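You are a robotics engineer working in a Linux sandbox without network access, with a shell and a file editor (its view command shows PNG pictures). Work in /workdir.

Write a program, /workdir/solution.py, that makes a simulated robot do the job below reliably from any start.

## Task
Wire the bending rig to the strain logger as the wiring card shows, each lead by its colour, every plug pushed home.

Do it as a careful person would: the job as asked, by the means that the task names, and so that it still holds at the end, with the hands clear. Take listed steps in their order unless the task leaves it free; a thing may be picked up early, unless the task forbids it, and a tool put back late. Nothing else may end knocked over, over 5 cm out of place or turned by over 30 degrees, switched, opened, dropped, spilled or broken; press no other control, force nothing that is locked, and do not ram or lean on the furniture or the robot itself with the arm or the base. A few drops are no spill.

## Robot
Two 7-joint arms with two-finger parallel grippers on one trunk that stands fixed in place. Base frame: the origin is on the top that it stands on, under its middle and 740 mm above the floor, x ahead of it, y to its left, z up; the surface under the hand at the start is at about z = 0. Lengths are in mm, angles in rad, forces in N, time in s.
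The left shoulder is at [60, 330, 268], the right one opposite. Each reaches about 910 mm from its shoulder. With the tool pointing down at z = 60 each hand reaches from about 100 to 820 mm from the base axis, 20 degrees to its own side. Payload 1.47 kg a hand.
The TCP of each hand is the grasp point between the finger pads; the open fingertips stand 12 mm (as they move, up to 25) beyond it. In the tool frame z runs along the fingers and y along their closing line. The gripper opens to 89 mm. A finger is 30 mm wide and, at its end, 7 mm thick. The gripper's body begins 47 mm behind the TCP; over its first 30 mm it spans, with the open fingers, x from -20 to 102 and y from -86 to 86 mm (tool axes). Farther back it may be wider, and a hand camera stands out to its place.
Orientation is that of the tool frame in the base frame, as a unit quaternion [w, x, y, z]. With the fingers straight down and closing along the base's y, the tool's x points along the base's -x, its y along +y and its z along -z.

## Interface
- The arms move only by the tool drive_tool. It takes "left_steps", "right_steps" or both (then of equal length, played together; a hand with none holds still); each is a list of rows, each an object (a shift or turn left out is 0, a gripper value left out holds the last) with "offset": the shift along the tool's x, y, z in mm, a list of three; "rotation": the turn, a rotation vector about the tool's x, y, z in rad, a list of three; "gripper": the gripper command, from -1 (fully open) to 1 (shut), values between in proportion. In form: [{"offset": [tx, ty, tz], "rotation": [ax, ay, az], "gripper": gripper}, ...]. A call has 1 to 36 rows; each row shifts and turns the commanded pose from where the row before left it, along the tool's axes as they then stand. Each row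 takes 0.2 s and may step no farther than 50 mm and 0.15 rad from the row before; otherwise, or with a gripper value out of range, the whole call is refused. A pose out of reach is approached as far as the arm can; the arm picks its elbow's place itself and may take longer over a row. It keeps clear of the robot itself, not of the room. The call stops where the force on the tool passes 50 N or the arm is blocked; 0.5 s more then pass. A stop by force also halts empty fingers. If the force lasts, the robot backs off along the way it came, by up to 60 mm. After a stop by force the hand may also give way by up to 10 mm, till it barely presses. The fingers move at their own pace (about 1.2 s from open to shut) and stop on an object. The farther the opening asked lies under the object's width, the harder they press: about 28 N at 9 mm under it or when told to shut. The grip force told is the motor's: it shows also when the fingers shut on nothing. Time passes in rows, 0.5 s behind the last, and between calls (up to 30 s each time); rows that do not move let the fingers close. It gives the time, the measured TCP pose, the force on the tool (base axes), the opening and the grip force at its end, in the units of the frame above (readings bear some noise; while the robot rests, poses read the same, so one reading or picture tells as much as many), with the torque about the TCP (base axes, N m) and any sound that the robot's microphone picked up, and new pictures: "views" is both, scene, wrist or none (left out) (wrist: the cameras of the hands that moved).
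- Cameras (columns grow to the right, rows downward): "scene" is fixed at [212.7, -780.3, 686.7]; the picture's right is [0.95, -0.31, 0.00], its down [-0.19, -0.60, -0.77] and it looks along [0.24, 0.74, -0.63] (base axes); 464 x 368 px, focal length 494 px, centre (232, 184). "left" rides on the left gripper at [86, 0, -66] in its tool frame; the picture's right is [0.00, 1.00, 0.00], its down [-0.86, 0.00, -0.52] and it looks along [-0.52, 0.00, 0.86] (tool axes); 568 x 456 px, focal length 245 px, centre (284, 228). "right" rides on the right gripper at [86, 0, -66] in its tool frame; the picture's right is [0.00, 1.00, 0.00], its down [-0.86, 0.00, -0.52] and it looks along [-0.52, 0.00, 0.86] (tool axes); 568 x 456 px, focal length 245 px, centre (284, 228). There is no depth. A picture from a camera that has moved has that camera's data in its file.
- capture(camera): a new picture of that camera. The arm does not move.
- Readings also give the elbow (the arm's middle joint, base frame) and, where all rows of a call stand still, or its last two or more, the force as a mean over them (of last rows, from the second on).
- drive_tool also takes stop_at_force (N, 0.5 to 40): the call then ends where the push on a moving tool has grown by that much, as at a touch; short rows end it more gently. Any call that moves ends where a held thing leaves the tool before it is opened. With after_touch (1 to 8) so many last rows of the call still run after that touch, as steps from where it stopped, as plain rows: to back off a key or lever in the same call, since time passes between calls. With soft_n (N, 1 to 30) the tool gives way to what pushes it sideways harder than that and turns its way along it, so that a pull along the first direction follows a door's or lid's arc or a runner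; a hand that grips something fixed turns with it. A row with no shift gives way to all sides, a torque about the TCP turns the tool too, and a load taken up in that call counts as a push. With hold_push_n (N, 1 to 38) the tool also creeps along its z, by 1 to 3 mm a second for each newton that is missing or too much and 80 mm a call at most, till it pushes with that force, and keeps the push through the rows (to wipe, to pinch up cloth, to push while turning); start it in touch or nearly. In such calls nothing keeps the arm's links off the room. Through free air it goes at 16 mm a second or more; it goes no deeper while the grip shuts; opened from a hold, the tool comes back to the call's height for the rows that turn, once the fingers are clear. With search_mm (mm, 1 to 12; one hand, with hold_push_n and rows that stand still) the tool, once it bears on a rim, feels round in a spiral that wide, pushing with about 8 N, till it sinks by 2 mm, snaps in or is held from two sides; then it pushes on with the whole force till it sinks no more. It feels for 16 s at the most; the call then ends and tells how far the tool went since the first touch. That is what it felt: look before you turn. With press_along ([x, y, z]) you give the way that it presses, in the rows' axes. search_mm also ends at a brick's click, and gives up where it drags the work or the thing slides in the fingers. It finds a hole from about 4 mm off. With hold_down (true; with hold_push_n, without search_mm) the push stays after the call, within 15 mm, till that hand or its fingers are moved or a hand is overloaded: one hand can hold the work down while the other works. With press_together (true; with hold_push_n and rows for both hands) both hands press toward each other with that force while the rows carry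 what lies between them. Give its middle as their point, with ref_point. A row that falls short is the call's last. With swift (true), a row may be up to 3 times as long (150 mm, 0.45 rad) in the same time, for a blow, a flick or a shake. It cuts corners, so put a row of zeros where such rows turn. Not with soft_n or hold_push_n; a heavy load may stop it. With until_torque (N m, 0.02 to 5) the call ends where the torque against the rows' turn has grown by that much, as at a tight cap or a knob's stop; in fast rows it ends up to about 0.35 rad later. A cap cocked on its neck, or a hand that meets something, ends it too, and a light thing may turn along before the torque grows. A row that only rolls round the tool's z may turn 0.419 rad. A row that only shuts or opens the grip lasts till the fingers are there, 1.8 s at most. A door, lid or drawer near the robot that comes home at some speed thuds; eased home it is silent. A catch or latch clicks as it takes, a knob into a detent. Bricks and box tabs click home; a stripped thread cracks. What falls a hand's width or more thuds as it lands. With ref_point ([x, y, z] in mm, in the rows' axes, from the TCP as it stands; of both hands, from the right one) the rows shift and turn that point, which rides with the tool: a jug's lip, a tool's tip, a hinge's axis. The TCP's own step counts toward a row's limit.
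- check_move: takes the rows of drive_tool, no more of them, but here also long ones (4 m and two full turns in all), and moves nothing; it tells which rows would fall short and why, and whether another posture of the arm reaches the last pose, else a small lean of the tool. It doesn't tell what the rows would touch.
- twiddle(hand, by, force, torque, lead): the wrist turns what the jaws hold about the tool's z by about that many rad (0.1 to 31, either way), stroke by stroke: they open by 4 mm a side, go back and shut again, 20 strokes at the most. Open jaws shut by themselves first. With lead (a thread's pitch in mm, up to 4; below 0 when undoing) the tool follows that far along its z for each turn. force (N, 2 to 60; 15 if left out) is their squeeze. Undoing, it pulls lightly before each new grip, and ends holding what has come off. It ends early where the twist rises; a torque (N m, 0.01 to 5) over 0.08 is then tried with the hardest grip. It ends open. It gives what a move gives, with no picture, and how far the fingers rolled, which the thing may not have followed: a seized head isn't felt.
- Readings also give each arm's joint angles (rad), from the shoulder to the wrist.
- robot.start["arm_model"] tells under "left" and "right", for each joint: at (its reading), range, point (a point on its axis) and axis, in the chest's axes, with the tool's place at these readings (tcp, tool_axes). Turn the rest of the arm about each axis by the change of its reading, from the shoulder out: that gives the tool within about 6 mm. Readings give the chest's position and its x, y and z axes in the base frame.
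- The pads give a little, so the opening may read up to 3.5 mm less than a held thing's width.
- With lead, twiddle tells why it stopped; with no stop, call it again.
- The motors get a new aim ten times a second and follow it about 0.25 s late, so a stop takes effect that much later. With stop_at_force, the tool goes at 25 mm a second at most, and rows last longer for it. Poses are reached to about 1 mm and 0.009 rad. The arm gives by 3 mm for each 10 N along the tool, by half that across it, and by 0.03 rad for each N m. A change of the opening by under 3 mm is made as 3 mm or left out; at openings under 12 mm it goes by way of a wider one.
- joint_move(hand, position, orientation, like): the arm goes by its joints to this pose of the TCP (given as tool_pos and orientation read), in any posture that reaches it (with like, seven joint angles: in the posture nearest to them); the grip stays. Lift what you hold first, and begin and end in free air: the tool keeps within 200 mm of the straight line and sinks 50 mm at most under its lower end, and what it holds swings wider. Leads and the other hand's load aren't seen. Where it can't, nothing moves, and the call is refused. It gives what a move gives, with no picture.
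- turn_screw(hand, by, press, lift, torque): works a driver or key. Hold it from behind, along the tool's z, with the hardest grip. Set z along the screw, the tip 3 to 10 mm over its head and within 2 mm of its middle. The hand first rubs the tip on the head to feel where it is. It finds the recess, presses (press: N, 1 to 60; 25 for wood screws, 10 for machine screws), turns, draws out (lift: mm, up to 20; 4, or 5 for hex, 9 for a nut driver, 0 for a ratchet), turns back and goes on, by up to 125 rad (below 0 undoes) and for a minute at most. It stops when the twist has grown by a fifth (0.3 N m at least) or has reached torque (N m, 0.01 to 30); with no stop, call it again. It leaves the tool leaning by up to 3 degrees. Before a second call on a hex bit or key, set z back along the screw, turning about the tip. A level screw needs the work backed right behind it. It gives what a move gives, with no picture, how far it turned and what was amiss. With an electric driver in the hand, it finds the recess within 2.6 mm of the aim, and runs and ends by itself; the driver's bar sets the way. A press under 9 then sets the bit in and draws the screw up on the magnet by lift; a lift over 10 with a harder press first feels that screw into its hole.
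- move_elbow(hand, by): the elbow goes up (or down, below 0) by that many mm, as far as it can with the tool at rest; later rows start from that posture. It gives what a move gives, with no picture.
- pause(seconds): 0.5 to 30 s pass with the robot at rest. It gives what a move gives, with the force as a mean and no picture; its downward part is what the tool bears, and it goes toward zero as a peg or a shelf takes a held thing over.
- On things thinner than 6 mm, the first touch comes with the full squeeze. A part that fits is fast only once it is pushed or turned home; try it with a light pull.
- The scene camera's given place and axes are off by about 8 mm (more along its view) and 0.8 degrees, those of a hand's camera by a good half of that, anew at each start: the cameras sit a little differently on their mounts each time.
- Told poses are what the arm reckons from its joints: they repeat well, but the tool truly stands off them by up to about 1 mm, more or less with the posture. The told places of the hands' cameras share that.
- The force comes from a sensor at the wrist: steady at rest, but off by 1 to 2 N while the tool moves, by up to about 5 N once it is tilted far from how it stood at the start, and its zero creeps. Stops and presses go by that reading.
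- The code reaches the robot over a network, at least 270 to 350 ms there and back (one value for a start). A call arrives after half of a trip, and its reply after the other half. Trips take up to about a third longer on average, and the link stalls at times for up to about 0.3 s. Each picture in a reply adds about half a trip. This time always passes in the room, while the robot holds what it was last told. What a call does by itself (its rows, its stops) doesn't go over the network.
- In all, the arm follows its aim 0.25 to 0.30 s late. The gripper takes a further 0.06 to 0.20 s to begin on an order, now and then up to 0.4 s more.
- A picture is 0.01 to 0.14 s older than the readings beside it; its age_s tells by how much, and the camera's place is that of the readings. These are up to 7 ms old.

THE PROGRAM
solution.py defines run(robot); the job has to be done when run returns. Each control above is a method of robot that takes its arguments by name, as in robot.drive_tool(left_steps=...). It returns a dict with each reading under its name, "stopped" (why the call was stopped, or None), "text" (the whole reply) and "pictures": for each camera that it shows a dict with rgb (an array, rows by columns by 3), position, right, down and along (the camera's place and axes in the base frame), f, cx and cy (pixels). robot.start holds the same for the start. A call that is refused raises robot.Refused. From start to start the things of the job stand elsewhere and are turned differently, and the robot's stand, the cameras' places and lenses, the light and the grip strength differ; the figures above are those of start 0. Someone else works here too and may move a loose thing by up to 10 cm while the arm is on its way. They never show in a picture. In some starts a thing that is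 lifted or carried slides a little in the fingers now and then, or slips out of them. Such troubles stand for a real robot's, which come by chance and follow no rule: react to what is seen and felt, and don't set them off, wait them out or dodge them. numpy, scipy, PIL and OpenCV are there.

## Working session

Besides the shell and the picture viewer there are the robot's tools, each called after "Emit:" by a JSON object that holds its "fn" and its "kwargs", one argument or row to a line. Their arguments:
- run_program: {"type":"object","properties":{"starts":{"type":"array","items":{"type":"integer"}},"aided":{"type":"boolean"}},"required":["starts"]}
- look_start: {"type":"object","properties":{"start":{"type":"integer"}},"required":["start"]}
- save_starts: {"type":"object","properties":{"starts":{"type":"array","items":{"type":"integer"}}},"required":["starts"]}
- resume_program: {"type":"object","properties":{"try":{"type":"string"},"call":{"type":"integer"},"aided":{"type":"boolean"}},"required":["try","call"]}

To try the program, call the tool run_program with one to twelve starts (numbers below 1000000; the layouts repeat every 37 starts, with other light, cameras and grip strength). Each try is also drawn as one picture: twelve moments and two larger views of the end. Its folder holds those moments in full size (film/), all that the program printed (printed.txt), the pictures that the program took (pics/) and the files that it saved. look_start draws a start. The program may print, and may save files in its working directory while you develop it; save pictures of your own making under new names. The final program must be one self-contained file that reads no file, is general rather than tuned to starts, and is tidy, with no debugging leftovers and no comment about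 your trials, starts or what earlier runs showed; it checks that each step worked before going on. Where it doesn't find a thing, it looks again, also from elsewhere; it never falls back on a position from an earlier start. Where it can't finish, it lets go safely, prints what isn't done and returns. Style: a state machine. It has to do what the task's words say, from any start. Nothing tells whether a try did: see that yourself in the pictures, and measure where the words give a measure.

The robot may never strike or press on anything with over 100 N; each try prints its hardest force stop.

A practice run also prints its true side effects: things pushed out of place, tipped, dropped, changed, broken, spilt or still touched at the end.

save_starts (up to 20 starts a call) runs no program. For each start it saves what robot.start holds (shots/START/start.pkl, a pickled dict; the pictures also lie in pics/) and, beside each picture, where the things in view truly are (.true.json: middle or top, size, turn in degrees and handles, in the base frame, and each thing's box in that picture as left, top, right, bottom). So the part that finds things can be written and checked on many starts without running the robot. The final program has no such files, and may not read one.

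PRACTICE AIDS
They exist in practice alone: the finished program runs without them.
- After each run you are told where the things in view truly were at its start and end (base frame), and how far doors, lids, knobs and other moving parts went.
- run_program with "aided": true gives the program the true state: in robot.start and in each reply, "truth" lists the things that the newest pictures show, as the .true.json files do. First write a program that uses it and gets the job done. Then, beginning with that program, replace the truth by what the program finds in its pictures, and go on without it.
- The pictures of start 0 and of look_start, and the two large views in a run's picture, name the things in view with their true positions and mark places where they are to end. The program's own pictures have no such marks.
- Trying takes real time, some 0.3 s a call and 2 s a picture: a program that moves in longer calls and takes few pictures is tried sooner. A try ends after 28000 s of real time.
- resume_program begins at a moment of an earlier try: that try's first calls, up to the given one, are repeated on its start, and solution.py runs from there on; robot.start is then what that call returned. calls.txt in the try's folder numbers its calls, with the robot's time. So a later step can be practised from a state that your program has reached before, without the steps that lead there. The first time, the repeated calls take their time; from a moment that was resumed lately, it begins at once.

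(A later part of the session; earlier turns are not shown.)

```bash
cd /workdir && cat parts/50_arms.py && sed -n 1,380p parts/60_job.py
```

```text
# ---------------------------------------------------------------- the arms

class Interrupted(Exception):
    """A move did not run as planned."""


def grip_command(opening):
    return float(np.clip(1 - 2 * opening / FULL_OPENING, -1, 1))


class Arms:
    """The robot's controls in terms of poses, with its latest readings."""

    MOST_ROWS = 36

    def __init__(self, robot):
        self.robot = robot
        self.readings = dict(robot.start)
        self.mounts = {hand: np.zeros(6) for hand in HANDS}
        self.heard = ""

    def call(self, control, **arguments):
        reply = getattr(self.robot, control)(**arguments)
        self.readings.update(reply)
        self.heard += str(reply.get("heard") or "")
        return reply

    def pose(self, hand):
        w, x, y, z = self.readings[hand + "_orientation"]
        return Pose(np.array(self.readings[hand + "_tool_pos"], float), Rotation.from_quat([x, y, z, w]).as_matrix())

    def force(self, hand):
        return np.array(self.readings[hand + "_ft_force"], float)

    def opening(self, hand):
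        return self.readings[hand + "_finger_gap"]

    def rows(self, ways, stride, swing=0.14):
        """Rows that take each hand through its poses, all hands reaching theirs together."""
        last = {hand: self.pose(hand) for hand in ways}
        rows = {hand: [] for hand in ways}
        for goals in zip(*ways.values()):
            count = max(len(last[hand].steps_to(goal, stride, swing)) for hand, goal in zip(ways, goals))
            for hand, goal in zip(ways, goals):
                for pose in last[hand].steps_to(goal, stride, swing, count):
                    rotation = Rotation.from_matrix(last[hand].axes.T @ pose.axes).as_rotvec()
                    rows[hand].append({"offset": last[hand].to_tool(pose.pos).tolist(), "rotation": rotation.tolist()})
                    last[hand] = pose
        return rows

    def drive(self, rows, **options):
        """Plays the rows of one hand or both; returns why they were stopped, or None."""
        for first in range(0, max(map(len, rows.values())), self.MOST_ROWS):
            steps = {hand + "_steps": each[first:first + self.MOST_ROWS] for hand, each in rows.items()}
            stopped = self.call("drive_tool", **steps, **options)["stopped"]
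            if stopped:
                return stopped
        return None

    def move(self, ways, stride=35.0, openings=None, **options):
        """A move through free air."""
        rows = self.rows(ways, stride)
        for hand, opening in (openings or {}).items():
            rows[hand][0]["gripper"] = grip_command(opening)
        stopped = self.drive(rows, **options)
        if stopped or any(np.linalg.norm(self.pose(hand).pos - way[-1].pos) > 8 for hand, way in ways.items()):
            trace('INTERRUPTED', stopped or [l for l in self.readings["text"].split('\n') if 'out of reach' in l])
            raise Interrupted(stopped or "the arm fell short")

    def feel(self, hand, goal, gently, force=4.0):
        """Moves toward goal till something is touched, the last stretch gently; True if it was."""
        start = self.pose(hand)
        gap = goal.pos - start.pos
        stretch = unit(gap) * min(gently, np.linalg.norm(gap))
        rows = self.rows({hand: [goal.shifted(-stretch)]}, 5.0)[hand]
        count = int(np.linalg.norm(stretch) / 1.5) + 1
        return bool(self.drive({hand: rows + [{"offset": (stretch @ goal.axes / count).tolist()}] * count},
                               stop_at_force=force))

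    def hold_down(self, hand, force):
        """Presses on what the hand stands on, till the hand is next moved."""
        self.drive({hand: [{}] * 8}, hold_push_n=force, hold_down=True, press_along=(-UP @ self.pose(hand).axes).tolist())

    def push(self, hand, way, most, room):
        """Pushes harder step by step, till a snap is heard, the force is at its most or the room is used up.

        The arm sags as it pushes, so each step also rises, and gives way to what is felt from the side.
        Returns the last force and how far the hand went.
        """
        start, force, slope = self.pose(hand).pos, np.zeros(3), way + 0.32 * way[0] * UP
        for _ in range(14):
            step = 2.5 * slope + np.clip(0.2 * (force - (force @ way) * way), -1, 1)
            stopped = self.drive({hand: [{"offset": (step @ self.pose(hand).axes / 2).tolist()}] * 2 + [{}]})
            force, went = self.force(hand), (self.pose(hand).pos - start) @ way
            trace('  step', went, force @ np.column_stack([way, np.cross(UP, way), UP]))
            if stopped or "snap" in self.heard or -force @ way > most or went > room:
                break
        ease = 0.45 * min(force @ way, 0) * slope
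        self.drive({hand: [{"offset": (ease @ self.pose(hand).axes / 3).tolist()}] * 3})
        return -force @ way, went

    def withdraw(self, hand, goal):
        """Moves off whatever the hand was pressing on."""
        self.drive(self.rows({hand: [goal]}, 15.0))

    def reaches(self, hand, way):
        rows = self.rows({hand: way}, 500.0, 1.5)[hand]
        return "would fall short" not in self.robot.check_move(**{hand + "_steps": rows})["text"]

    def grip(self, hand, opening):
        self.drive({hand: [{"gripper": grip_command(opening)}, {}]})
        return self.opening(hand)

    def look(self, hand):
        picture = self.call("capture", camera=hand)["pictures"][hand]
        return View(picture, self.pose(hand), self.opening(hand), self.mounts[hand])

    def raise_elbow(self, hand):
        if self.readings[hand + "_elbow"][2] < 490:
            trace('elbow', hand, self.readings[hand + "_elbow"])
            self.call("move_elbow", hand=hand, by=555 - self.readings[hand + "_elbow"][2])

    def at_stop(self, hand):
        """Whether one of the joints that turn about their link is at the end of its range."""
        return np.abs(self.readings[hand + "_joint angles"][::2]).max() > 2.95

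    def unwind(self, hand, goal):
        """Goes to goal in the posture that leaves the wrist room to turn outward."""
        x, y, z, w = Rotation.from_matrix(goal.axes).as_quat().tolist()
        self.call("joint_move", hand=hand, position=goal.pos.tolist(), orientation=[w, x, y, z],
                  like=[0.9, -0.6, -0.3, 2.4, -0.2, 1.2, -2.2])


# ---------------------------------------------------------------- the job

# Viewpoints of a hand: x, y toward its own side, z, yaw toward its own side and lean in degrees.
SEARCH_POINTS = ((300, 180, 220, 0, 25), (250, 140, 260, 0, 30), (340, 280, 240, 5, 25), (380, 120, 240, 0, 30))
SURVEY_POINTS = ((370, 200, 285, 0, -15), (320, 380, 250, 90, -10), (320, 200, 250, 80, -10), (300, 160, 230, 0, 8))
REST_POINT = (380, 240, 290, 0, 0)
# The same, but x and y count from the middle of the instrument's front.
CALIBRATION_POINTS = ((-110, 0, 170, 0, 20), (-75, 55, 110, -8, 30), (-80, -55, 110, 0, 30), (-110, -10, 125, 60, 15),
                      (-90, -100, 125, 45, 10), (-90, 0, 100, 30, 3), (-70, 20, 110, 0, 4))
# Where a pin feels for its hole: to the left of and above the place where the hole was seen.
PROBES = ((0, 0), (0, 1.5), (0, -1.5), (1.4, 0), (-1.4, 0), (0, 3), (0, -3), (1.3, 1.7), (-1.3, 1.7), (1.3, -1.7),
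          (-1.3, -1.7), (0, 4.5), (0, -4.5), (2.8, 0.8), (-2.8, 0.8), (2.8, -0.8), (-2.8, -0.8))

CRUISE_HEIGHT = 110.0
HAUL_HEIGHT = 85.0
HOIST_HEIGHT = 570.0    # a lead that is held this high hangs free
SNAG_FORCE = 9.0
ENTERED_GAP = 7.5       # a plug that shows less of its pin is in the hole
HOME_GAP = 1.7          # a plug that shows more of its pin is not home
NO_GRASP_RISK = 10.0    # in the units of a grasp's cost: of a plug that can't be taken where it lies
COVERED_RISK = 6.0      # and of one that will come under a finished lead
MOST_SETBACKS = 20      # for each lead
MOST_INTERRUPTIONS = 20


class State(Enum):
    FIND_INSTRUMENTS = auto()
    READ_CARD = auto()
    SURVEY = auto()
    CHOOSE = auto()
    SHIFT = auto()
    PICK = auto()
    CARRY = auto()
    INSERT = auto()
    PRESS_HOME = auto()
    UNPLUG = auto()
    HOIST = auto()
    PUT_DOWN = auto()
    INSPECT = auto()
    RECOVER = auto()
    FINISH = auto()


def viewpoint(hand, x, y, z, yaw, lean, instrument=None):
    side = SIDE[hand]
    if instrument is None:
        return Pose(np.array([x, side * y, z], float), tool_axes(side * deg(yaw), deg(lean)))
    return Pose(instrument.point(x, side * y, z), tool_axes(instrument.yaw + side * deg(yaw), deg(lean)))


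class Job:
    """Each state is the method of its name, which returns the next state."""

    def __init__(self, robot):
        self.robot = robot
        self.arms = Arms(robot)
        self.bench = Bench()
        self.chosen = []
        self.held = {}
        self.setbacks = Counter()
        self.awkward = None     # the end whose plug is to be shifted or unplugged
        self.shifts = Counter()  # of each end since the last plug went in
        self.interruptions = 0
        self.phantoms = []

    def run(self):
        state = State.FIND_INSTRUMENTS
        while state and self.interruptions <= MOST_INTERRUPTIONS + 5:
            trace('STATE', state.name)
            try:
                state = getattr(self, state.name.lower())()
            except (Interrupted, self.robot.Refused):
                self.interruptions += 1
                state = State.RECOVER
        self.report()

    # ------------------------------------------------------------ getting about

    def route(self, hand, goal, lowest=CRUISE_HEIGHT):
        """Up, across and down to goal, as high as it takes to pass over what stands between."""
        start = self.arms.pose(hand)
        opening, margin = (14, 25) if hand in self.held else (30, 12)
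        half_turn = turn((wrist_turn(hand, goal.yaw) - wrist_turn(hand, start.yaw)) / 2 * UP)
        for floor in np.arange(lowest, 330, 15):
            up, over = (pose.at_height(max(pose.pos[2], floor)) for pose in (start, goal))
            half = Pose(up.pos, half_turn @ up.axes).steps_to(Pose(over.pos, half_turn.T @ over.axes), 999, 9, 2)[0]
            if all(self.bench.clearance(pose, opening) > margin
                   for pose in [up, *up.steps_to(half, 20), *half.steps_to(over, 20)]):
                break
        return [up, half, over, goal]

    def travel(self, goals, openings=None):
        self.arms.move({hand: self.route(hand, goal) for hand, goal in goals.items()}, openings=openings)

    def haul(self, goals, lowest=HAUL_HEIGHT):
        """Travels with a lead: slowly, and no farther if its cord catches."""
        self.arms.move({hand: self.route(hand, goal, lowest) for hand, goal in goals.items()}, stop_at_force=SNAG_FORCE)

    def make_room(self, hand, poses):
        """Takes the other hand aside if it is near where this one will work."""
        other = OTHER[hand]
        needed = max(SIDE[other] * pose.pos[1] for pose in poses) + 300
        if other not in self.held and SIDE[other] * self.arms.pose(other).pos[1] < needed:
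            aside = np.clip(needed + 30, 300, 640)
            self.travel({other: viewpoint(other, 420 - 0.3 * aside, aside, 300, 20, 0)})

    def clear_above(self, pose):
        while self.bench.clearance(pose, 30) < 14:
            pose = pose.shifted(5 * UP)
        return pose

    def look_from(self, hand, pose, opening=20):
        self.make_room(hand, [pose])
        self.travel({hand: self.clear_above(pose)}, {hand: opening})
        return self.arms.look(hand)

    def let_go(self, hand, opening):
        self.held.pop(hand, None)
        self.arms.grip(hand, opening)
        self.arms.withdraw(hand, self.arms.pose(hand).shifted(45 * UP))

    def rise(self, hand):
        """Draws an empty hand slowly up. A cord that has caught on the fingers is given slack till it comes off."""
        arms, low = self.arms, self.arms.pose(hand)
        for opening in (0, 50, 0):
            if low.pos[2] > 220 or not arms.feel(hand, arms.pose(hand).at_height(230), gently=0):
                return
            slack = 40 * unit(arms.force(hand) * FLAT)
            trace('HOOKED', hand, arms.pose(hand).pos, arms.force(hand))
            arms.feel(hand, self.clear_above(arms.pose(hand).shifted(slack).at_height(60)), gently=0, force=SNAG_FORCE)
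            arms.grip(hand, opening)

    def work_free(self, hand):
        """Takes an arm that has stuck at a joint's stop a little way to where it can rise again."""
        pose = self.arms.pose(hand)
        outward = 40 * unit(pose.pos * FLAT - [SHOULDER[0], SIDE[hand] * SHOULDER[1], 0])
        for turned, shift in itertools.product(deg([0, 25, -25]), (0, outward)):
            goal = self.clear_above(Pose(pose.pos + shift + 20 * UP, tool_axes(pose.yaw + turned)))
            if self.arms.reaches(hand, [goal, goal.shifted(60 * UP)]):
                self.arms.feel(hand, goal, gently=0, force=SNAG_FORCE)
                trace('worked free', hand, turned, shift, self.arms.readings[hand + "_joint angles"])
                return

    # ------------------------------------------------------------ the instruments and the card

    def find_instruments(self):
        for hand in HANDS:
            if self.arms.readings[hand + "_joint angles"][6] > 0:
                self.arms.unwind(hand, viewpoint(hand, 330, 220, 320, 0, 0))
        greenness = {}
        for hand in HANDS:
            for point in SEARCH_POINTS:
                view = self.look_from(hand, viewpoint(hand, *point), FULL_OPENING)
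                places = [place for rings, place in socket_rows(view) if rings.min() > 0.2 and SIDE[hand] * place[1] > 0]
                if places:
                    self.bench.instruments[hand] = Instrument("logger", places[0])
                    greenness[hand] = front_greenness(view, places[0])
                    break
            else:
                return State.FINISH
        self.bench.instruments[max(greenness, key=greenness.get)].kind = "rig"
        for hand in HANDS:
            self.calibrate_hand(hand)
        return State.READ_CARD

    def calibrate_hand(self, hand):
        """Finds how the hand's camera sits, and where its instrument stands, from several views of the rings."""
        instrument, views, seen, miss = self.bench.instruments[hand], [], [], np.inf
        for point in CALIBRATION_POINTS:
            pose = self.clear_above(viewpoint(hand, *point, instrument))
            if self.arms.reaches(hand, self.route(hand, pose)):
                views.append(self.look_from(hand, pose))
                seen += ring_sightings(views[-1], instrument, range(SOCKETS), 12)
                if seen:
                    self.arms.mounts[hand], instrument.place, miss = calibrate(seen, instrument, self.arms.mounts[hand])
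        trace('cal', hand, len(views), len(seen), miss, self.arms.mounts[hand] * [1, 1, 1, 57, 57, 57], instrument.place * [1, 1, 57.3])
        if len(seen) < 12 or miss > 0.8:
            raise Interrupted("the sockets were not seen well")
        instrument.labels = label_pictures(views, instrument)

    def locate(self, view, instrument):
        free = self.bench.free_sockets(instrument)
        return track(view, instrument, free) or relocate(view, instrument, free)

    def check_instruments(self):
        """Looks for an instrument anew if none of the latest views shows it in its place."""
        for hand, instrument in self.bench.instruments.items():
            if not self.bench.in_place(instrument):
                for point in SEARCH_POINTS:
                    if self.locate(self.look_from(hand, viewpoint(hand, *point), FULL_OPENING), instrument):
                        break
                trace('PIC relocated', hand, instrument.place * [1, 1, 57.3])

    def read_card(self):
        """Reads the card from one place after another till two readings agree."""
        instruments = self.bench.instruments
        hand = next(hand for hand in HANDS if instruments[hand].kind == "logger")
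        x, y = min(instruments[hand].place[0] + 70, 450), SIDE[hand] * instruments[hand].place[1]
        readings = []
        for back, aside, z, lean in ((40, 0, 330, 45), (0, 0, 340, 45), (0, -70, 380, 40), (20, 70, 380, 40),
                                     (80, 0, 330, 48), (40, -200, 360, 42), (40, -300, 360, 42)):
            view = self.look_from(hand, viewpoint(hand, x - back, y + aside, z, 0, lean), FULL_OPENING)
            wiring, sureness = card_wiring(view, instruments.values())
            trace('PIC card', sureness)
            if sureness > 0.012:
                if wiring in readings:
                    self.bench.ends = [End(colour, instrument, sockets[instrument.kind], side)
                                       for colour, sockets in wiring.items() for side, instrument in instruments.items()]
                    trace('wiring', [(e.colour[0], e.socket) for e in self.bench.ends], dev_save(self))
                    return State.SURVEY
                readings.append(wiring)
        return State.FINISH

    # ------------------------------------------------------------ finding and choosing plugs

    def open_ends(self):
        return [end for end in self.bench.ends if not end.socketed and self.setbacks[end.colour] < MOST_SETBACKS]

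    def survey(self):
        """Looks for the loose plugs from two places, and from further ones while any is missing."""
        wanted = Counter(end.colour for end in self.open_ends())
        if not wanted:
            return State.INSPECT
        self.bench.views, sighted = [], {colour: [] for colour in wanted}
        for number, point in enumerate(SURVEY_POINTS):
            self.travel({hand: viewpoint(hand, *point) for hand in HANDS}, dict.fromkeys(HANDS, 20))
            for hand in HANDS:
                self.arms.raise_elbow(hand)
                view = self.arms.look(hand)
                trace('PIC survey')
                self.bench.views.append(view)
                for colour in wanted:
                    sighted[colour] += lying_plugs(view, colour, self.bench.solids(), view.pos, 380)
            best = {colour: self.likeliest(sighted[colour])[:count] for colour, count in wanted.items()}
            if number and all(len(best[colour]) == wanted[colour] and best[colour][-1].score > 0.62 for colour in wanted):
                break
        self.check_instruments()
        for colour, plugs in best.items():
            ends = [end for end in self.open_ends() if end.colour == colour]
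            for end in ends:
                end.plug = max(plugs, key=lambda plug: SIDE[end.hand] * plug.along(60)[1], default=None)
                if end.plug and len(plugs) < len(ends) and SIDE[end.hand] * end.plug.along(60)[1] < 0:
                    end.plug = None
            trace('seen', colour, [e.plug and (*e.plug.centre[:2].round().astype(int).tolist(), round(e.plug.yaw * 57.3), round(e.plug.score * 100)) for e in ends])
        return State.CHOOSE

    def likeliest(self, plugs):
        """The distinct plugs among these sightings that can be of one lead; those count less where none was found."""
        def credit(plug):
            return plug.score - 0.08 * sum(np.linalg.norm(plug.centre - spot) < 12 for spot in self.phantoms)

        plugs = [plug for plug in plugs if plug.score > 0.45 and not self.bench.behind_instruments(plug.centre)]
        plugs = distinct(sorted(plugs, key=credit, reverse=True))
        return [plug for plug in plugs if np.linalg.norm(plug.centre - plugs[0].centre) < LEAD_LENGTH + 25]

    def urgency(self, colour):
        """A lead that is begun or lies near the instruments goes early, one that has given trouble late."""
        ends = self.bench.lead(colour)
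        distance = np.mean([self.bench.instrument_distance(end.plug.centre) for end in ends if end.plug])
        return 100 * any(end.socketed for end in ends) - 0.03 * distance - 4 * self.setbacks[colour]

    def choose(self):
        """Has plugs shifted that lie badly or would come under a finished lead; then takes the next lead."""
        bench = self.bench
        lying = [end for end in self.open_ends() if end.plug]
        if not lying:
            return State.INSPECT
        bench.plan_order({end.colour: self.urgency(end.colour) for end in lying})
        first = bench.order[0]
        trace('lead', first, ''.join(c[0] for c in bench.order))
        grasps = []
        for end in sorted(lying, key=lambda end: (bench.order.index(end.colour), -bench.awkwardness(end))):
            if end.colour == first:
                grasp = self.first_in_reach(bench.barrel_grasps(end))
                trace('choose', end.colour, end.hand, grasp and (grasp.hand, grasp.opening, round(float(grasp.cost), 2)), bench.instrument_distance(end.plug.centre))
                if self.plan_shift(end, grasp.cost if grasp else NO_GRASP_RISK):
                    return State.SHIFT
                grasps += [grasp] if grasp else []
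            elif self.shifts[end] < 3 and bench.covered(end, first) and self.plan_shift(end, COVERED_RISK):
                return State.SHIFT
        untaken = [end for end in bench.lead(first) if not end.socketed and end not in (grasp.end for grasp in grasps)]
        if not grasps or untaken and self.setbacks[first] < 3:
            return self.after_setback(first)
        for end in untaken:
            end.plug = None     # its lead is hoisted by the other plug
        apart = sum(SIDE[grasp.hand] * grasp.pose.pos[1] for grasp in grasps)
        self.chosen = grasps if apart > 280 and all(grasp.hand == grasp.end.hand for grasp in grasps) else grasps[:1]
        return State.PICK

    def after_setback(self, colour):
        """A plug of that lead can't be had. It is sought again; then the other plug is drawn out to hoist it by."""
        self.setbacks[colour] += 3
        self.awkward = next((end for end in self.bench.lead(colour) if end.socketed), None)
        return State.UNPLUG if self.awkward and 6 <= self.setbacks[colour] <= 15 else State.SURVEY

    def hover(self, grasp):
        return self.clear_above(grasp.pose.shifted(70 * UP))

    def first_in_reach(self, grasps):
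        """The best grasp that the arm gets to. Doubtful ones count only once the lead has given trouble."""
        return next((grasp for grasp in grasps[:8] if grasp.cost < max(self.setbacks[grasp.end.colour] - 5, 4.5)
                     and self.arms.reaches(grasp.hand, [*self.route(grasp.hand, self.hover(grasp)), grasp.pose])), None)

    def plan_shift(self, end, risk):
        """Chooses a grasp on a plug, its cord or the lead's other plug to move it by, if that lessens its risk."""
        bench, partner = self.bench, self.bench.partner(end)
        if risk < 1 + self.shifts[end]:
            return False
        choices = bench.end_grasps(end), bench.cord_grasps(end), bench.end_grasps(partner) if partner.plug else []
        awkwardness, profits = bench.awkwardness(end), {}
        for grasp in filter(None, map(self.first_in_reach, choices)):
            unexplained = max(4 * risk - awkwardness, 0) * (grasp.end is end)
            share = (bench.best_shift(grasp, end)[1] + unexplained - 4) / max(awkwardness, 4 * risk)
            profits[grasp] = risk * min(share, 1) - (grasp.cost - 1) - (grasp.end is partner) - 0.3 * self.shifts[end]
        trace('shift options', end.colour, end.hand, round(float(awkwardness)), [(g.kind, g.end.hand[0], g.hand[0], round(float(g.cost), 1), round(float(c), 1)) for g, c in profits.items()])
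        best = max(profits, key=profits.get, default=None)
        self.awkward, self.chosen = end, [best]
        return bool(best) and profits[best] > min(10 - self.setbacks[end.colour], 0) * (risk == NO_GRASP_RISK)

    # ------------------------------------------------------------ taking hold

    def approach(self):
        if len(self.chosen) == 1:
            self.make_room(self.chosen[0].hand, [self.chosen[0].pose])
        self.travel({grasp.hand: self.hover(grasp) for grasp in self.chosen},
                    {grasp.hand: grasp.opening for grasp in self.chosen})

    def look_closer(self, grasp):
        """The grasp, corrected by a look from just above; None if the plug is not there any more."""
        end, view = grasp.end, self.arms.look(grasp.hand)
        plugs = [plug for plug in lying_plugs(view, end.colour, self.bench.solids(), end.plug.centre, 50)
                 if plug.score > 0.42]
        trace('PIC close', end.colour, grasp.hand, [((p.centre - end.plug.centre)[:2], round(wrap(p.yaw - end.plug.yaw) * 57), round(p.score * 100)) for p in plugs[:2]])
        if not plugs:
            self.phantoms.append(end.plug.centre)
            return None
        end.plug = max(plugs, key=lambda plug: plug.score - 0.004 * np.linalg.norm(plug.along(15) - end.plug.along(15)))
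        self.bench.views.append(view)
        options = self.bench.barrel_grasps(end) if grasp.kind == "barrel" else self.bench.end_grasps(end)
        return next((option for option in options if option.hand == grasp.hand
                     and abs(wrap(option.pose.yaw - grasp.pose.yaw)) < deg(40)), None)

    def take(self, grasp):
        """Feels its way down and shuts the fingers; True if they then hold what they should, just off the table."""
        arms, hand, width = self.arms, grasp.hand, GRIP_WIDTH[grasp.kind]
        arms.move({hand: [self.hover(grasp)]}, 15, {hand: grasp.opening})
        touched = arms.feel(hand, grasp.pose.shifted(-4 * UP), gently=14)
        trace('down', grasp.end.colour, hand, grasp.kind, 'cost', grasp.cost, 'touched', touched, 'off', arms.pose(hand).pos - grasp.pose.pos, arms.force(hand))
        if arms.pose(hand).pos[2] - grasp.pose.pos[2] < {"barrel": 4.0, "ends": 7.0, "cord": 2.0}[grasp.kind]:
            arms.move({hand: [arms.pose(hand).shifted(0.8 * touched * UP)]})
            gap = arms.grip(hand, width - 4 if grasp.kind == "ends" else 0)
            trace('gap', gap, arms.force(hand), arms.pose(hand).pos[2])
            if max(width - 3, 1.2) < gap < width + 1.3:
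                self.hold(grasp, grasp.end.plug)
                arms.move({hand: [grasp.pose.shifted(7 * UP)]}, 4)
                return True
        self.let_go(hand, grasp.opening)
        self.rise(hand)
        return False

    def hold(self, grasp, plug):
        """Notes that the hand, where it stands, has taken hold of that plug."""
        pose = grasp.pose = self.arms.pose(grasp.hand)
        grasp.plug = grasp.taken = Plug(pose.to_tool(plug.centre) * [1, 0, 1], unit(plug.axis @ pose.axes * [1, 0, 1]))
        self.held[grasp.hand] = grasp

    def note_miss(self, grasp):
        self.bench.missed.append(grasp)
        self.setbacks[grasp.end.colour] += 1

    def count_shift(self):
        self.shifts[self.awkward] += 1
        self.setbacks[self.awkward.colour] += self.shifts[self.awkward] > 3

    def shift(self):
        """Moves a plug that can't be taken by its barrel, or would be in the way, to a better place."""
        self.approach()
        arms, grasp = self.arms, self.chosen[0]
```

```bash
cd /workdir && sed -n 380,760p parts/60_job.py; cat parts/dev_rec.py; cat tmp/x_fault.py; cat keep.sh; ls runs | tail -20; ls pix 2>/dev/null
```

```text
        arms, grasp = self.arms, self.chosen[0]
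        hand = grasp.hand
        if grasp.kind == "ends":
            grasp = self.look_closer(grasp)
        if not grasp or not self.take(grasp):
            self.note_miss(self.chosen[0])
            return State.SURVEY
        self.count_shift()
        move = self.bench.best_shift(grasp, self.awkward)[0]
        lift = (55 if self.bench.crosses_arch(grasp, move) else 14) * UP
        trace('shift by', move, 'from', grasp.pose.pos, 'lift', lift[2])
        self.make_room(hand, [grasp.pose.shifted(move)])
        way = [grasp.pose.shifted(stage + lift) for stage in (0, *detours(grasp, move))]
        if arms.drive(arms.rows({hand: way}, 5), stop_at_force=6):
            trace('CAUGHT', arms.pose(hand).pos, arms.force(hand))
            self.note_miss(grasp)
            arms.move({hand: arms.pose(hand).steps_to(grasp.pose.shifted(7 * UP), 30)[:1]}, 10)
        self.set_down(grasp)
        return State.SURVEY

    def set_down(self, grasp):
        """Lowers what is held straight to the table and leaves it there."""
        self.arms.feel(grasp.hand, self.arms.pose(grasp.hand).at_height(grasp.pose.pos[2] + 1), gently=8)
        self.let_go(grasp.hand, grasp.opening)
        self.rise(grasp.hand)

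    def pick(self):
        """Takes both plugs of a lead before lifting either, so that neither is dragged about."""
        self.approach()
        for planned in self.chosen:
            grasp = self.look_closer(planned)
            if not grasp or not self.take(grasp):
                self.note_miss(planned)
                for other in list(self.held.values()):
                    self.set_down(other)
                return State.SURVEY
        self.draw_clear()
        return State.CARRY

    def draw_clear(self):
        """Backs the held plugs' pins from under any cord, lifts them and brings them in front of the instruments."""
        ways = {}
        for hand, grasp in self.held.items():
            instrument, pose = grasp.end.instrument, self.arms.pose(hand)
            backed = pose.shifted(-22 * heading(pose.yaw))
            if self.bench.clearance(backed, 14) > 4 and self.arms.reaches(hand, [backed]):
                pose = backed
            out = -max(instrument.local(pose.pos)[0] + 55, 0) * instrument.inward
            ways[hand] = [pose, pose.shifted(40 * UP), pose.shifted(40 * UP + out)]
        self.arms.move(ways, stop_at_force=SNAG_FORCE)

    # ------------------------------------------------------------ plugging in

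    def forget_lost(self):
        for hand, grasp in list(self.held.items()):
            if self.arms.opening(hand) < GRIP_WIDTH[grasp.kind] - 3:
                trace('LOST', hand, grasp.end.colour, self.arms.opening(hand))
                self.setbacks[grasp.end.colour] += 1
                grasp.end.plug = None
                self.let_go(hand, 26)

    def before_socket(self, grasp, distance):
        seat = grasp.end.seat()
        return grasp.pose_for(seat.along(BARREL_END - PIN_TIP - distance), seat.yaw, grasp.tilt)

    def over_socket(self, grasp):
        """Where a held plug waits and is looked at; on every other try nearer the instrument's middle."""
        instrument = grasp.end.instrument
        aside = -55 * (grasp.tries % 2) * np.sign(instrument.socket_offset(grasp.end.socket)) * leftward(instrument.yaw)
        return self.clear_above(self.before_socket(grasp, 30).shifted(aside).at_height(CRUISE_HEIGHT))

    def choose_tilt(self, grasp):
        """Takes the best tilt with which the arm gets to the socket and away again."""
        tilts = self.bench.tilts(grasp.end, grasp.hand)
        for grasp.tilt in [*tilts[:3], tilts[0]]:
            home = self.before_socket(grasp, BARREL_END - PIN_TIP)
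            if self.arms.reaches(grasp.hand, [*self.route(grasp.hand, self.over_socket(grasp)), home, home.shifted(60 * UP)]):
                break
        trace('tilt', grasp.end.colour, grasp.hand, np.degrees(grasp.tilt), np.degrees(tilts[:3]))

    def unfinished(self):
        """The plugs that are in their sockets but not home."""
        return [end for end in self.bench.ends
                if end.socketed and not end.home and self.setbacks[end.colour] < MOST_SETBACKS + 4]

    def carry(self):
        """Brings what is held over its socket; a second hand waits aside if the sockets are close."""
        self.forget_lost()
        if not self.held:
            return State.PRESS_HOME if self.unfinished() else State.SURVEY
        for grasp in self.held.values():
            partner = self.bench.partner(grasp.end)
            if not (partner.socketed or partner.plug):
                return State.HOIST
            if grasp.tilt is None:
                self.choose_tilt(grasp)
        goals = {hand: self.over_socket(grasp) for hand, grasp in self.held.items()}
        first = next(iter(goals))
        if len(goals) == 2:
            second = goals[OTHER[first]]
            lacking = max(250 - (goals["left"].pos - goals["right"].pos)[1], 0)
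            goals[OTHER[first]] = self.clear_above(second.shifted(-SIDE[first] * lacking * leftward(second.yaw)))
        else:
            self.make_room(first, goals.values())
        try:
            self.haul(goals)
        except Interrupted:
            trace('SNAG', [self.arms.force(h) for h in goals], [self.arms.pose(h).pos for h in goals])
            self.arms.call("pause", seconds=0.5)
            self.forget_lost()
            if len(self.held) == len(goals):
                self.give_back()
            return State.CARRY
        return State.INSERT

    def give_back(self):
        """Lays a lead that has caught on something back where it was taken."""
        self.haul({hand: grasp.pose.shifted(10 * UP) for hand, grasp in self.held.items()}, lowest=0)
        for grasp in list(self.held.values()):
            self.note_miss(grasp)
            self.set_down(grasp)

    def fit_to_insert(self, view, grasp):
        """Whether the right plug is held, with no other cord, and so that the hand can bring it to its seat."""
        seat, colour = grasp.end.seat(), grasp.end.colour
        hand = grasp.pose_for(seat.centre, seat.yaw, grasp.tilt).to_base(gripper_surface(14))
        plug = Plug(view.tool.to_base(grasp.plug.centre), view.tool.axes @ grasp.plug.axis)
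        trace('fit', plug_colour(view, plug), fouled(view, colour, plug), self.bench.instrument_distance(hand).min())
        return (plug_colour(view, plug) == colour and not fouled(view, colour, plug)
                and grasp.plug.centre[2] < FINGERTIP + 0.5 and self.bench.instrument_distance(hand).min() > -6)

    def gap(self, grasp):
        """How far the tip of a held plug's pin is from where it will be when the plug is home."""
        tip = self.arms.pose(grasp.hand).to_base(grasp.plug.along(PIN_TIP))
        return grasp.end.gap(tip) + PIN_TIP

    def enter_hole(self, grasp):
        """Feels for the hole with the pin, where it should be and then round about; True if the pin is in."""
        arms, hand, instrument = self.arms, grasp.hand, grasp.end.instrument
        arms.move({hand: [self.before_socket(grasp, 14).at_height(arms.pose(hand).pos[2] - 10),
                          self.before_socket(grasp, 7)]}, 10)
        for left, up in PROBES[:5 + 6 * grasp.tries]:
            offset = left * leftward(instrument.yaw) + up * UP
            arms.move({hand: [self.before_socket(grasp, 4).shifted(offset)]})
            arms.feel(hand, self.before_socket(grasp, BARREL_END - PIN_TIP).shifted(offset), gently=20, force=6)
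            gap = self.gap(grasp)
            trace('feel', (left, up), gap, arms.force(hand))
            if gap > ENTERED_GAP and "snap" not in arms.heard:
                gap -= arms.push(hand, instrument.inward, most=9.5, room=gap - ENTERED_GAP)[1]
            if gap < ENTERED_GAP or "snap" in arms.heard:
                return True
            trace('RIM', gap)
            arms.move({hand: [arms.pose(hand).shifted((self.gap(grasp) - 20) * instrument.inward)]}, 3)
        return False

    def insert(self):
        """Checks the socket's place and the hold on the plug, feels the pin into the hole and pushes it home."""
        arms = self.arms
        self.forget_lost()
        if not self.held:
            return State.CARRY
        hand, grasp = next(iter(self.held.items()))
        end, view = grasp.end, arms.look(hand)
        expected = end.seat().centre
        located = self.locate(view, end.instrument)
        seen = held_plug(view, grasp.taken)
        trace('PIC held', end.colour, hand, 'track', located, end.seat().centre - expected, 'hold', grasp.taken.centre, 'seen', seen.centre, np.degrees(np.arcsin(seen.axis[2])), seen.score, 'gap', arms.opening(hand), dev_hold(end.colour, arms.pose(hand)))
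        grasp.plug = seen if seen.score > 0.38 and grasp.tries % 2 == 0 else grasp.taken
        if np.linalg.norm(end.seat().centre - expected) > 8:
            return State.CARRY
        if not self.fit_to_insert(view, grasp):
            self.setbacks[end.colour] += 2
            return State.PUT_DOWN
        arms.heard = ""
        if not (located and self.enter_hole(grasp)):
            self.setbacks[end.colour] += 1
            grasp.tries += 1
            return State.CARRY if grasp.tries < 3 else State.PUT_DOWN
        if "snap" not in arms.heard:
            arms.push(hand, end.instrument.inward, most=22, room=np.clip(self.gap(grasp), 3, 10) + 0.5)
        end.socketed, end.home, end.plug = True, "snap" in arms.heard, None
        self.shifts.clear()
        trace('INSERTED', end.colour, end.hand, end.home, arms.force(hand))
        self.let_go(hand, 26)
        return State.CARRY

    def look_at_socket(self, end, aside=0):
        """A view from above the socket; None if the instrument is not to be found in it."""
        left = end.instrument.socket_offset(end.socket) + aside
        outward = max(15 - np.degrees(wrist_room(end.hand, end.seat(), 0)), 0)
        pose = viewpoint(end.hand, -20, SIDE[end.hand] * left + outward, 140, outward, 0, end.instrument)
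        view = self.look_from(end.hand, pose, 70)
        return view if self.locate(view, end.instrument) else None

    def press_home(self):
        """Presses a plug that did not snap in from behind, where it can't slide through the fingers."""
        end = self.unfinished()[0]
        self.setbacks[end.colour] += 2
        plug = self.look_at_plug(end)
        if not plug:
            return State.CARRY
        gap = end.gap(plug.centre)
        if end.presses >= 2 and gap > HOME_GAP:
            self.awkward = end
            return State.UNPLUG
        end.presses += 1
        if self.grip_socketed(end, plug, BOOT_GRIP_POINT) > 5:
            force, _ = self.push_steadied(end, plug.axis, most=37, room=gap + 5)
            end.home = "snap" in self.arms.heard or force > 30 and gap < HOME_GAP
            trace('PRESSED', end.colour, end.hand, end.home, force)
        self.let_go(end.hand, 24)
        return State.CARRY

    def unplug(self):
        """Draws a plug out again: one that will not go home, or one whose lead's other plug is out of reach."""
        arms, end = self.arms, self.awkward
        hand, end.presses = end.hand, 0
        plug = self.look_at_plug(end)
        if not plug:
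            return State.CARRY
        if self.grip_socketed(end, plug, GRIP_POINT) > 11:
            pose = arms.pose(hand)
            self.hold(Grasp(end, "barrel", hand, pose, 26, 0, tilt=0.0), plug)
            if self.push_steadied(end, -plug.axis, most=30, room=16)[1] > 14:
                end.socketed = end.home = False
                arms.withdraw(hand, pose.shifted(-30 * plug.axis))
                trace('UNPLUGGED', end.colour, hand, arms.opening(hand))
                return State.PUT_DOWN if self.bench.partner(end).socketed else State.HOIST
        self.let_go(hand, 24)
        return State.CARRY

    def look_at_plug(self, end):
        """The plug in that end's socket. If there is none to be seen, that is looked into."""
        view = self.look_at_socket(end)
        plug = view and socketed_plug(view, end.colour, end.seat())
        trace('PIC press', end.colour, end.hand, plug and end.gap(plug.centre))
        if not plug:
            self.judge(end)
        return plug

    def grip_socketed(self, end, plug, grip_point):
        """Shuts the fingers on a plug in its socket and returns their opening; 0 if they did not get there."""
        axes = tool_axes(plug.yaw, GRIP_LEAN, self.bench.tilts(end, end.hand)[0])
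        pose = Pose.placing(grip_point, plug.centre, axes)
        self.travel({end.hand: pose.shifted(40 * UP - 3 * plug.axis)}, {end.hand: 24})
        return 0 if self.arms.feel(end.hand, pose, gently=0, force=6) else self.arms.grip(end.hand, 0)

    def push_steadied(self, end, way, most, room):
        """Pushes or pulls a socketed plug while the other hand keeps the light logger from sliding."""
        other = OTHER[end.hand]
        clear = end.instrument.kind == "logger" and self.steady(other, end)
        self.arms.heard = ""
        outcome = self.arms.push(end.hand, way, most, room)
        if clear:
            self.arms.withdraw(other, clear)
        return outcome

    def steady(self, hand, end):
        """Holds the logger down near that end's socket. Returns the pose to withdraw to, or None."""
        logger, side = end.instrument, SIDE[hand]
        axes = tool_axes(logger.yaw + side * np.pi / 2, deg(-38))
        for aside, depth in ((55, 65), (80, 75), (110, 85)):
            left = np.clip(logger.socket_offset(end.socket) + side * aside, -125, 125)
            pose = Pose.placing(np.array([-15, 0, FINGERTIP]), logger.point(depth, left, LOGGER_HEIGHT), axes)
            near, clear = pose.shifted(15 * UP), pose.shifted(15 * UP - 90 * axes[:, 2])
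            way = [*self.route(hand, clear), near]
            if self.arms.reaches(hand, [*way, pose]):
                self.arms.move({hand: way}, 25, {hand: 25})
                if self.arms.feel(hand, pose.shifted(-8 * UP), gently=20):
                    self.arms.hold_down(hand, 25)
                trace('STEADY', aside, self.arms.pose(hand).pos - pose.pos, self.arms.force(hand))
                return clear
        trace('NO STEADY')
        return None

    def hoist(self):
        """Lifts a lead by one plug till the other hangs clear of all that it lay among, and lays it out afresh."""
        hand, grasp = next(iter(self.held.items()))
        grasp.end, far = sorted(self.bench.lead(grasp.end.colour), key=lambda end: end.hand != hand)
        self.setbacks[far.colour] += 2
        far.plug, side = None, SIDE[hand]
        spots = np.array([(x, -side * 50, PLUG_RADIUS) for x in range(140, 281, 10)])
        x = spots[np.argmin(self.bench.place_costs(far, spots, np.full(len(spots), -side * np.pi / 2))
                            + self.bench.dangers(far, spots)), 0]
        top = viewpoint(hand, x, 50, HOIST_HEIGHT, 90, 0)
        self.make_room(hand, [top])
        with suppress(Interrupted):
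            self.haul({hand: top})
        trace('PIC hoisted', hand, self.arms.pose(hand).pos, self.arms.force(hand), self.arms.call("capture", camera="scene") and '')
        self.haul_to_free_place(grasp, np.array([290, side * 430, 0]))
        self.set_down(grasp)
        return State.CARRY

    def put_down(self):
        """Lays one held plug in a free place, to be taken afresh."""
        self.forget_lost()
        if self.held:
            hand, grasp = next(iter(self.held.items()))
            try:
                if grasp.tilt is not None:
                    self.haul_to_free_place(grasp, grasp.end.seat().along(-120))
            finally:
                self.set_down(grasp)
        return State.CARRY

    def haul_to_free_place(self, grasp, near):
        """Brings a held plug over the best place about that point, with its pin toward the hand's side."""
        yaw = SIDE[grasp.hand] * deg(75)
        grasp.end.plug = Plug(near * FLAT + PLUG_RADIUS * UP, heading(yaw))
        grasp.pose = grasp.pose_for(grasp.end.plug.centre, yaw)
        goal = self.clear_above(grasp.pose.shifted(self.bench.best_shift(grasp, grasp.end)[0] + 55 * UP))
        self.make_room(grasp.hand, [goal])
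        self.haul({grasp.hand: goal})

    def recover(self):
        """After a move that went wrong: frees the wrists, has what is held laid down and draws the hands up."""
        for hand in HANDS:
            if hand not in self.held:
                self.arms.grip(hand, max(self.arms.opening(hand), 24))
            if self.arms.at_stop(hand):
                self.work_free(hand)
        if self.held:
            return State.PUT_DOWN
        for hand in HANDS:
            self.rise(hand)
            pose = self.arms.pose(hand)
            self.arms.feel(hand, pose.shifted(60 * unit(viewpoint(hand, *REST_POINT).pos - pose.pos)), gently=0)
        if self.interruptions > MOST_INTERRUPTIONS:
            return State.FINISH
        return State.CARRY if self.bench.ends else State.FIND_INSTRUMENTS

    # ------------------------------------------------------------ the end

    def inspect(self):
        """Looks at every socket, more closely if it is not as believed, and takes up again what is amiss."""
        for hand in HANDS:
            ends = sorted((end for end in self.bench.ends if end.hand == hand), key=lambda end: end.socket)
            for group in (ends[:3], ends[3:]):
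                view = self.look_at_socket(group[1])
                trace('PIC inspect', hand, bool(view))
                for end in group:
                    if not self.as_believed(view, end):
                        self.judge(end)
        if self.unfinished():
            return State.PRESS_HOME
        return self.after_setback(self.open_ends()[0].colour) if self.open_ends() else State.FINISH

    @staticmethod
    def as_believed(view, end):
        plug = view and socketed_plug(view, end.colour, end.seat())
        trace('  seat', end.colour, end.home, plug and end.gap(plug.centre), plug and plug.score)
        return end.home and end.gap(plug.centre) < HOME_GAP if plug else not end.socketed

    def judge(self, end):
        """Settles by closer looks whether a doubtful plug is home, only started or not in its socket."""
        views = list(filter(None, (self.look_at_socket(end, aside) for aside in (-12, 12))))
        gaps = [end.gap(plug.centre) for view in views if (plug := socketed_plug(view, end.colour, end.seat()))]
        trace('judge', end.colour, end.hand, len(views), gaps)
        if views:
            end.socketed = bool(gaps)
            end.home = end.home and end.socketed and np.mean(gaps) < HOME_GAP

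    def finish(self):
        if self.bench.instruments:
            self.travel({hand: viewpoint(hand, *REST_POINT) for hand in HANDS})
        return None

    def report(self):
        if not self.bench.ends:
            print("Not done: no lead is plugged in, as the instruments or the wiring card could not be made out.")
        for end in self.bench.ends:
            if not end.home:
                print(f"Not done: the {end.colour} lead is not home in socket {end.socket + 1} of the {end.instrument.kind}.")


def run(robot):
    Job(robot).run()


import pickle as _pickle, sys as _sys, time as _time, traceback as _tb
class _Rec:
    def __init__(s, robot):
        s.r=robot; s.Refused=robot.Refused; s.n={}; s.f=open('log.pkl','wb'); s.k=0
        s.start=robot.start; s.dump('start',{},robot.start); s.truth=robot.start.get('truth')
    def dump(s,name,kw,r):
        r=dict(r); pics={}
        for c,p in (r.get('pictures') or {}).items():
            pics[c]={k:v for k,v in p.items() if k!='rgb'}; pics[c]['idx']=s.n.get(c,0); s.n[c]=s.n.get(c,0)+1
        r['pictures']=pics; _pickle.dump((name,kw,r),s.f); s.f.flush()
    def __getattr__(s,name):
        def f(**kw):
            s.k+=1
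            if s.__dict__.get('t',0)>2600: raise SystemError('dev time cap')
            try: r=getattr(s.r,name)(**kw)
            except s.Refused as e:
                s.dump(name,kw,{'refused':str(e)}); trace('REFUSED',name,str(e)[:200]); raise
            s.dump(name,kw,r); s.truth=r.get('truth',s.truth); s.t=r.get('time',s.__dict__.get('t',0))
            if r.get('heard'): trace('heard',r['heard'])
            st=r.get('stopped')
            if st and 'as much as was asked' not in st and 'sank and bears' not in st: trace('STOP',st[:130])
            return r
        return f
_REC=[None]; _OUT=[None]
def trace(*a):
    np.set_printoptions(precision=1,suppress=True,linewidth=200)
    r=_REC[0]
    print('[%d %.0f]'%(r.k,r.__dict__.get('t',0)),*[round(float(v),2) if isinstance(v,(float,np.floating)) else v for v in a],file=_OUT[0],flush=True)
def dev_save(job):
    _pickle.dump((job.arms.mounts,{h:i.place for h,i in job.bench.instruments.items()}),open('cal.pkl','wb'))
def dev_hold(colour,pose):
    T=[t for t in _REC[0].truth or [] if t['name']==colour+' plug']
    if not T: return ''
    t=min(T,key=lambda t:np.linalg.norm(pose.pos-t['centre']))
    return 'TRUE %s %s'%(pose.to_tool(t['centre'])+[1.5,0,0],t['tilt'])
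_run=run
def run(robot):
    _OUT[0]=open('out.txt','w'); _REC[0]=_Rec(robot); t=_time.time()
    try: _run(_REC[0])
    except Exception: trace('CRASH',_tb.format_exc()); print('CRASH',_tb.format_exc()[-300:])
    trace('END real %.0f cpu %.0f'%(_time.time()-t,_time.process_time()))

_PLAIN={(392,246),(352,172),(463,11),(413,210),(375,112)}
_PLANS=[['hl',None,'ur','dl',None,'hr'],[None,'hr','dr','ul','hl',None]]
class FJob(Job):
    def __init__(s,robot):
        super().__init__(robot); p=robot.start['left_tool_pos']; s.mode={}; s.drop=None; s.unp=None
        s.plan=[None]*6 if any(abs(p[0]-a)<2 and abs(p[1]-b)<2 for a,b in _PLAIN) else _PLANS[int(p[0]*10)%len(_PLANS)]
        trace('FAULT plan',s.plan)
    def choose(s):
        st=super().choose()
        if st==State.PICK and len(s.chosen)==2 and s.chosen[0].end.colour not in s.mode:
            m=s.mode[s.chosen[0].end.colour]=s.plan[len(s.mode)]
            if m:
                trace('FAULT',m); h={'l':'left','r':'right'}[m[1]]
                g=next(g for g in s.chosen if g.hand==h)
                if m[0] in 'hu': s.chosen=[g]
                if m[0]=='h': s.bench.partner(g.end).plug=None
                if m[0]=='u': s.unp=g.end
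                if m[0]=='d': s.drop=h
        return st
    def survey(s):
        if s.unp and s.unp.socketed:
            s.awkward,s.unp=s.unp,None
            return State.UNPLUG
        return super().survey()
    def haul(s,goals,lowest=HAUL_HEIGHT):
        if s.drop and len(goals)==2:
            h,s.drop=s.drop,None
            super().haul({k:s.arms.pose(k).at_height(g.pos[2]+20).steps_to(g.shifted(20*UP),999,9,3)[1] for k,g in goals.items()},lowest)
            s.arms.grip(h,30); s.arms.grip(h,0); trace('FAULT dropped',h)
            raise Interrupted('fault')
        super().haul(goals,lowest)
    def set_down(s,g):
        trace('PIC down',s.arms.call("capture", camera="scene") and '')
        super().set_down(g)
def run(robot):
    FJob(robot).run()
#!/bin/sh
# keeps a run's pictures under another folder name
for r in runs/$1_start*; do [ -d $r/pics -a ! -L $r/pics ] && mkdir -p $r/pix && cp $r/pics/*.png $r/pix/; done
029_start59
029_start63
029_start740009
029_start74025
029_start925011
030_start41
030_start47
030_start50
030_start555006
031_start44
032_start38
032_start40
032_start44
032_start45
032_start47
032_start49
032_start50
032_start52
032_start555006
032_start74025
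```

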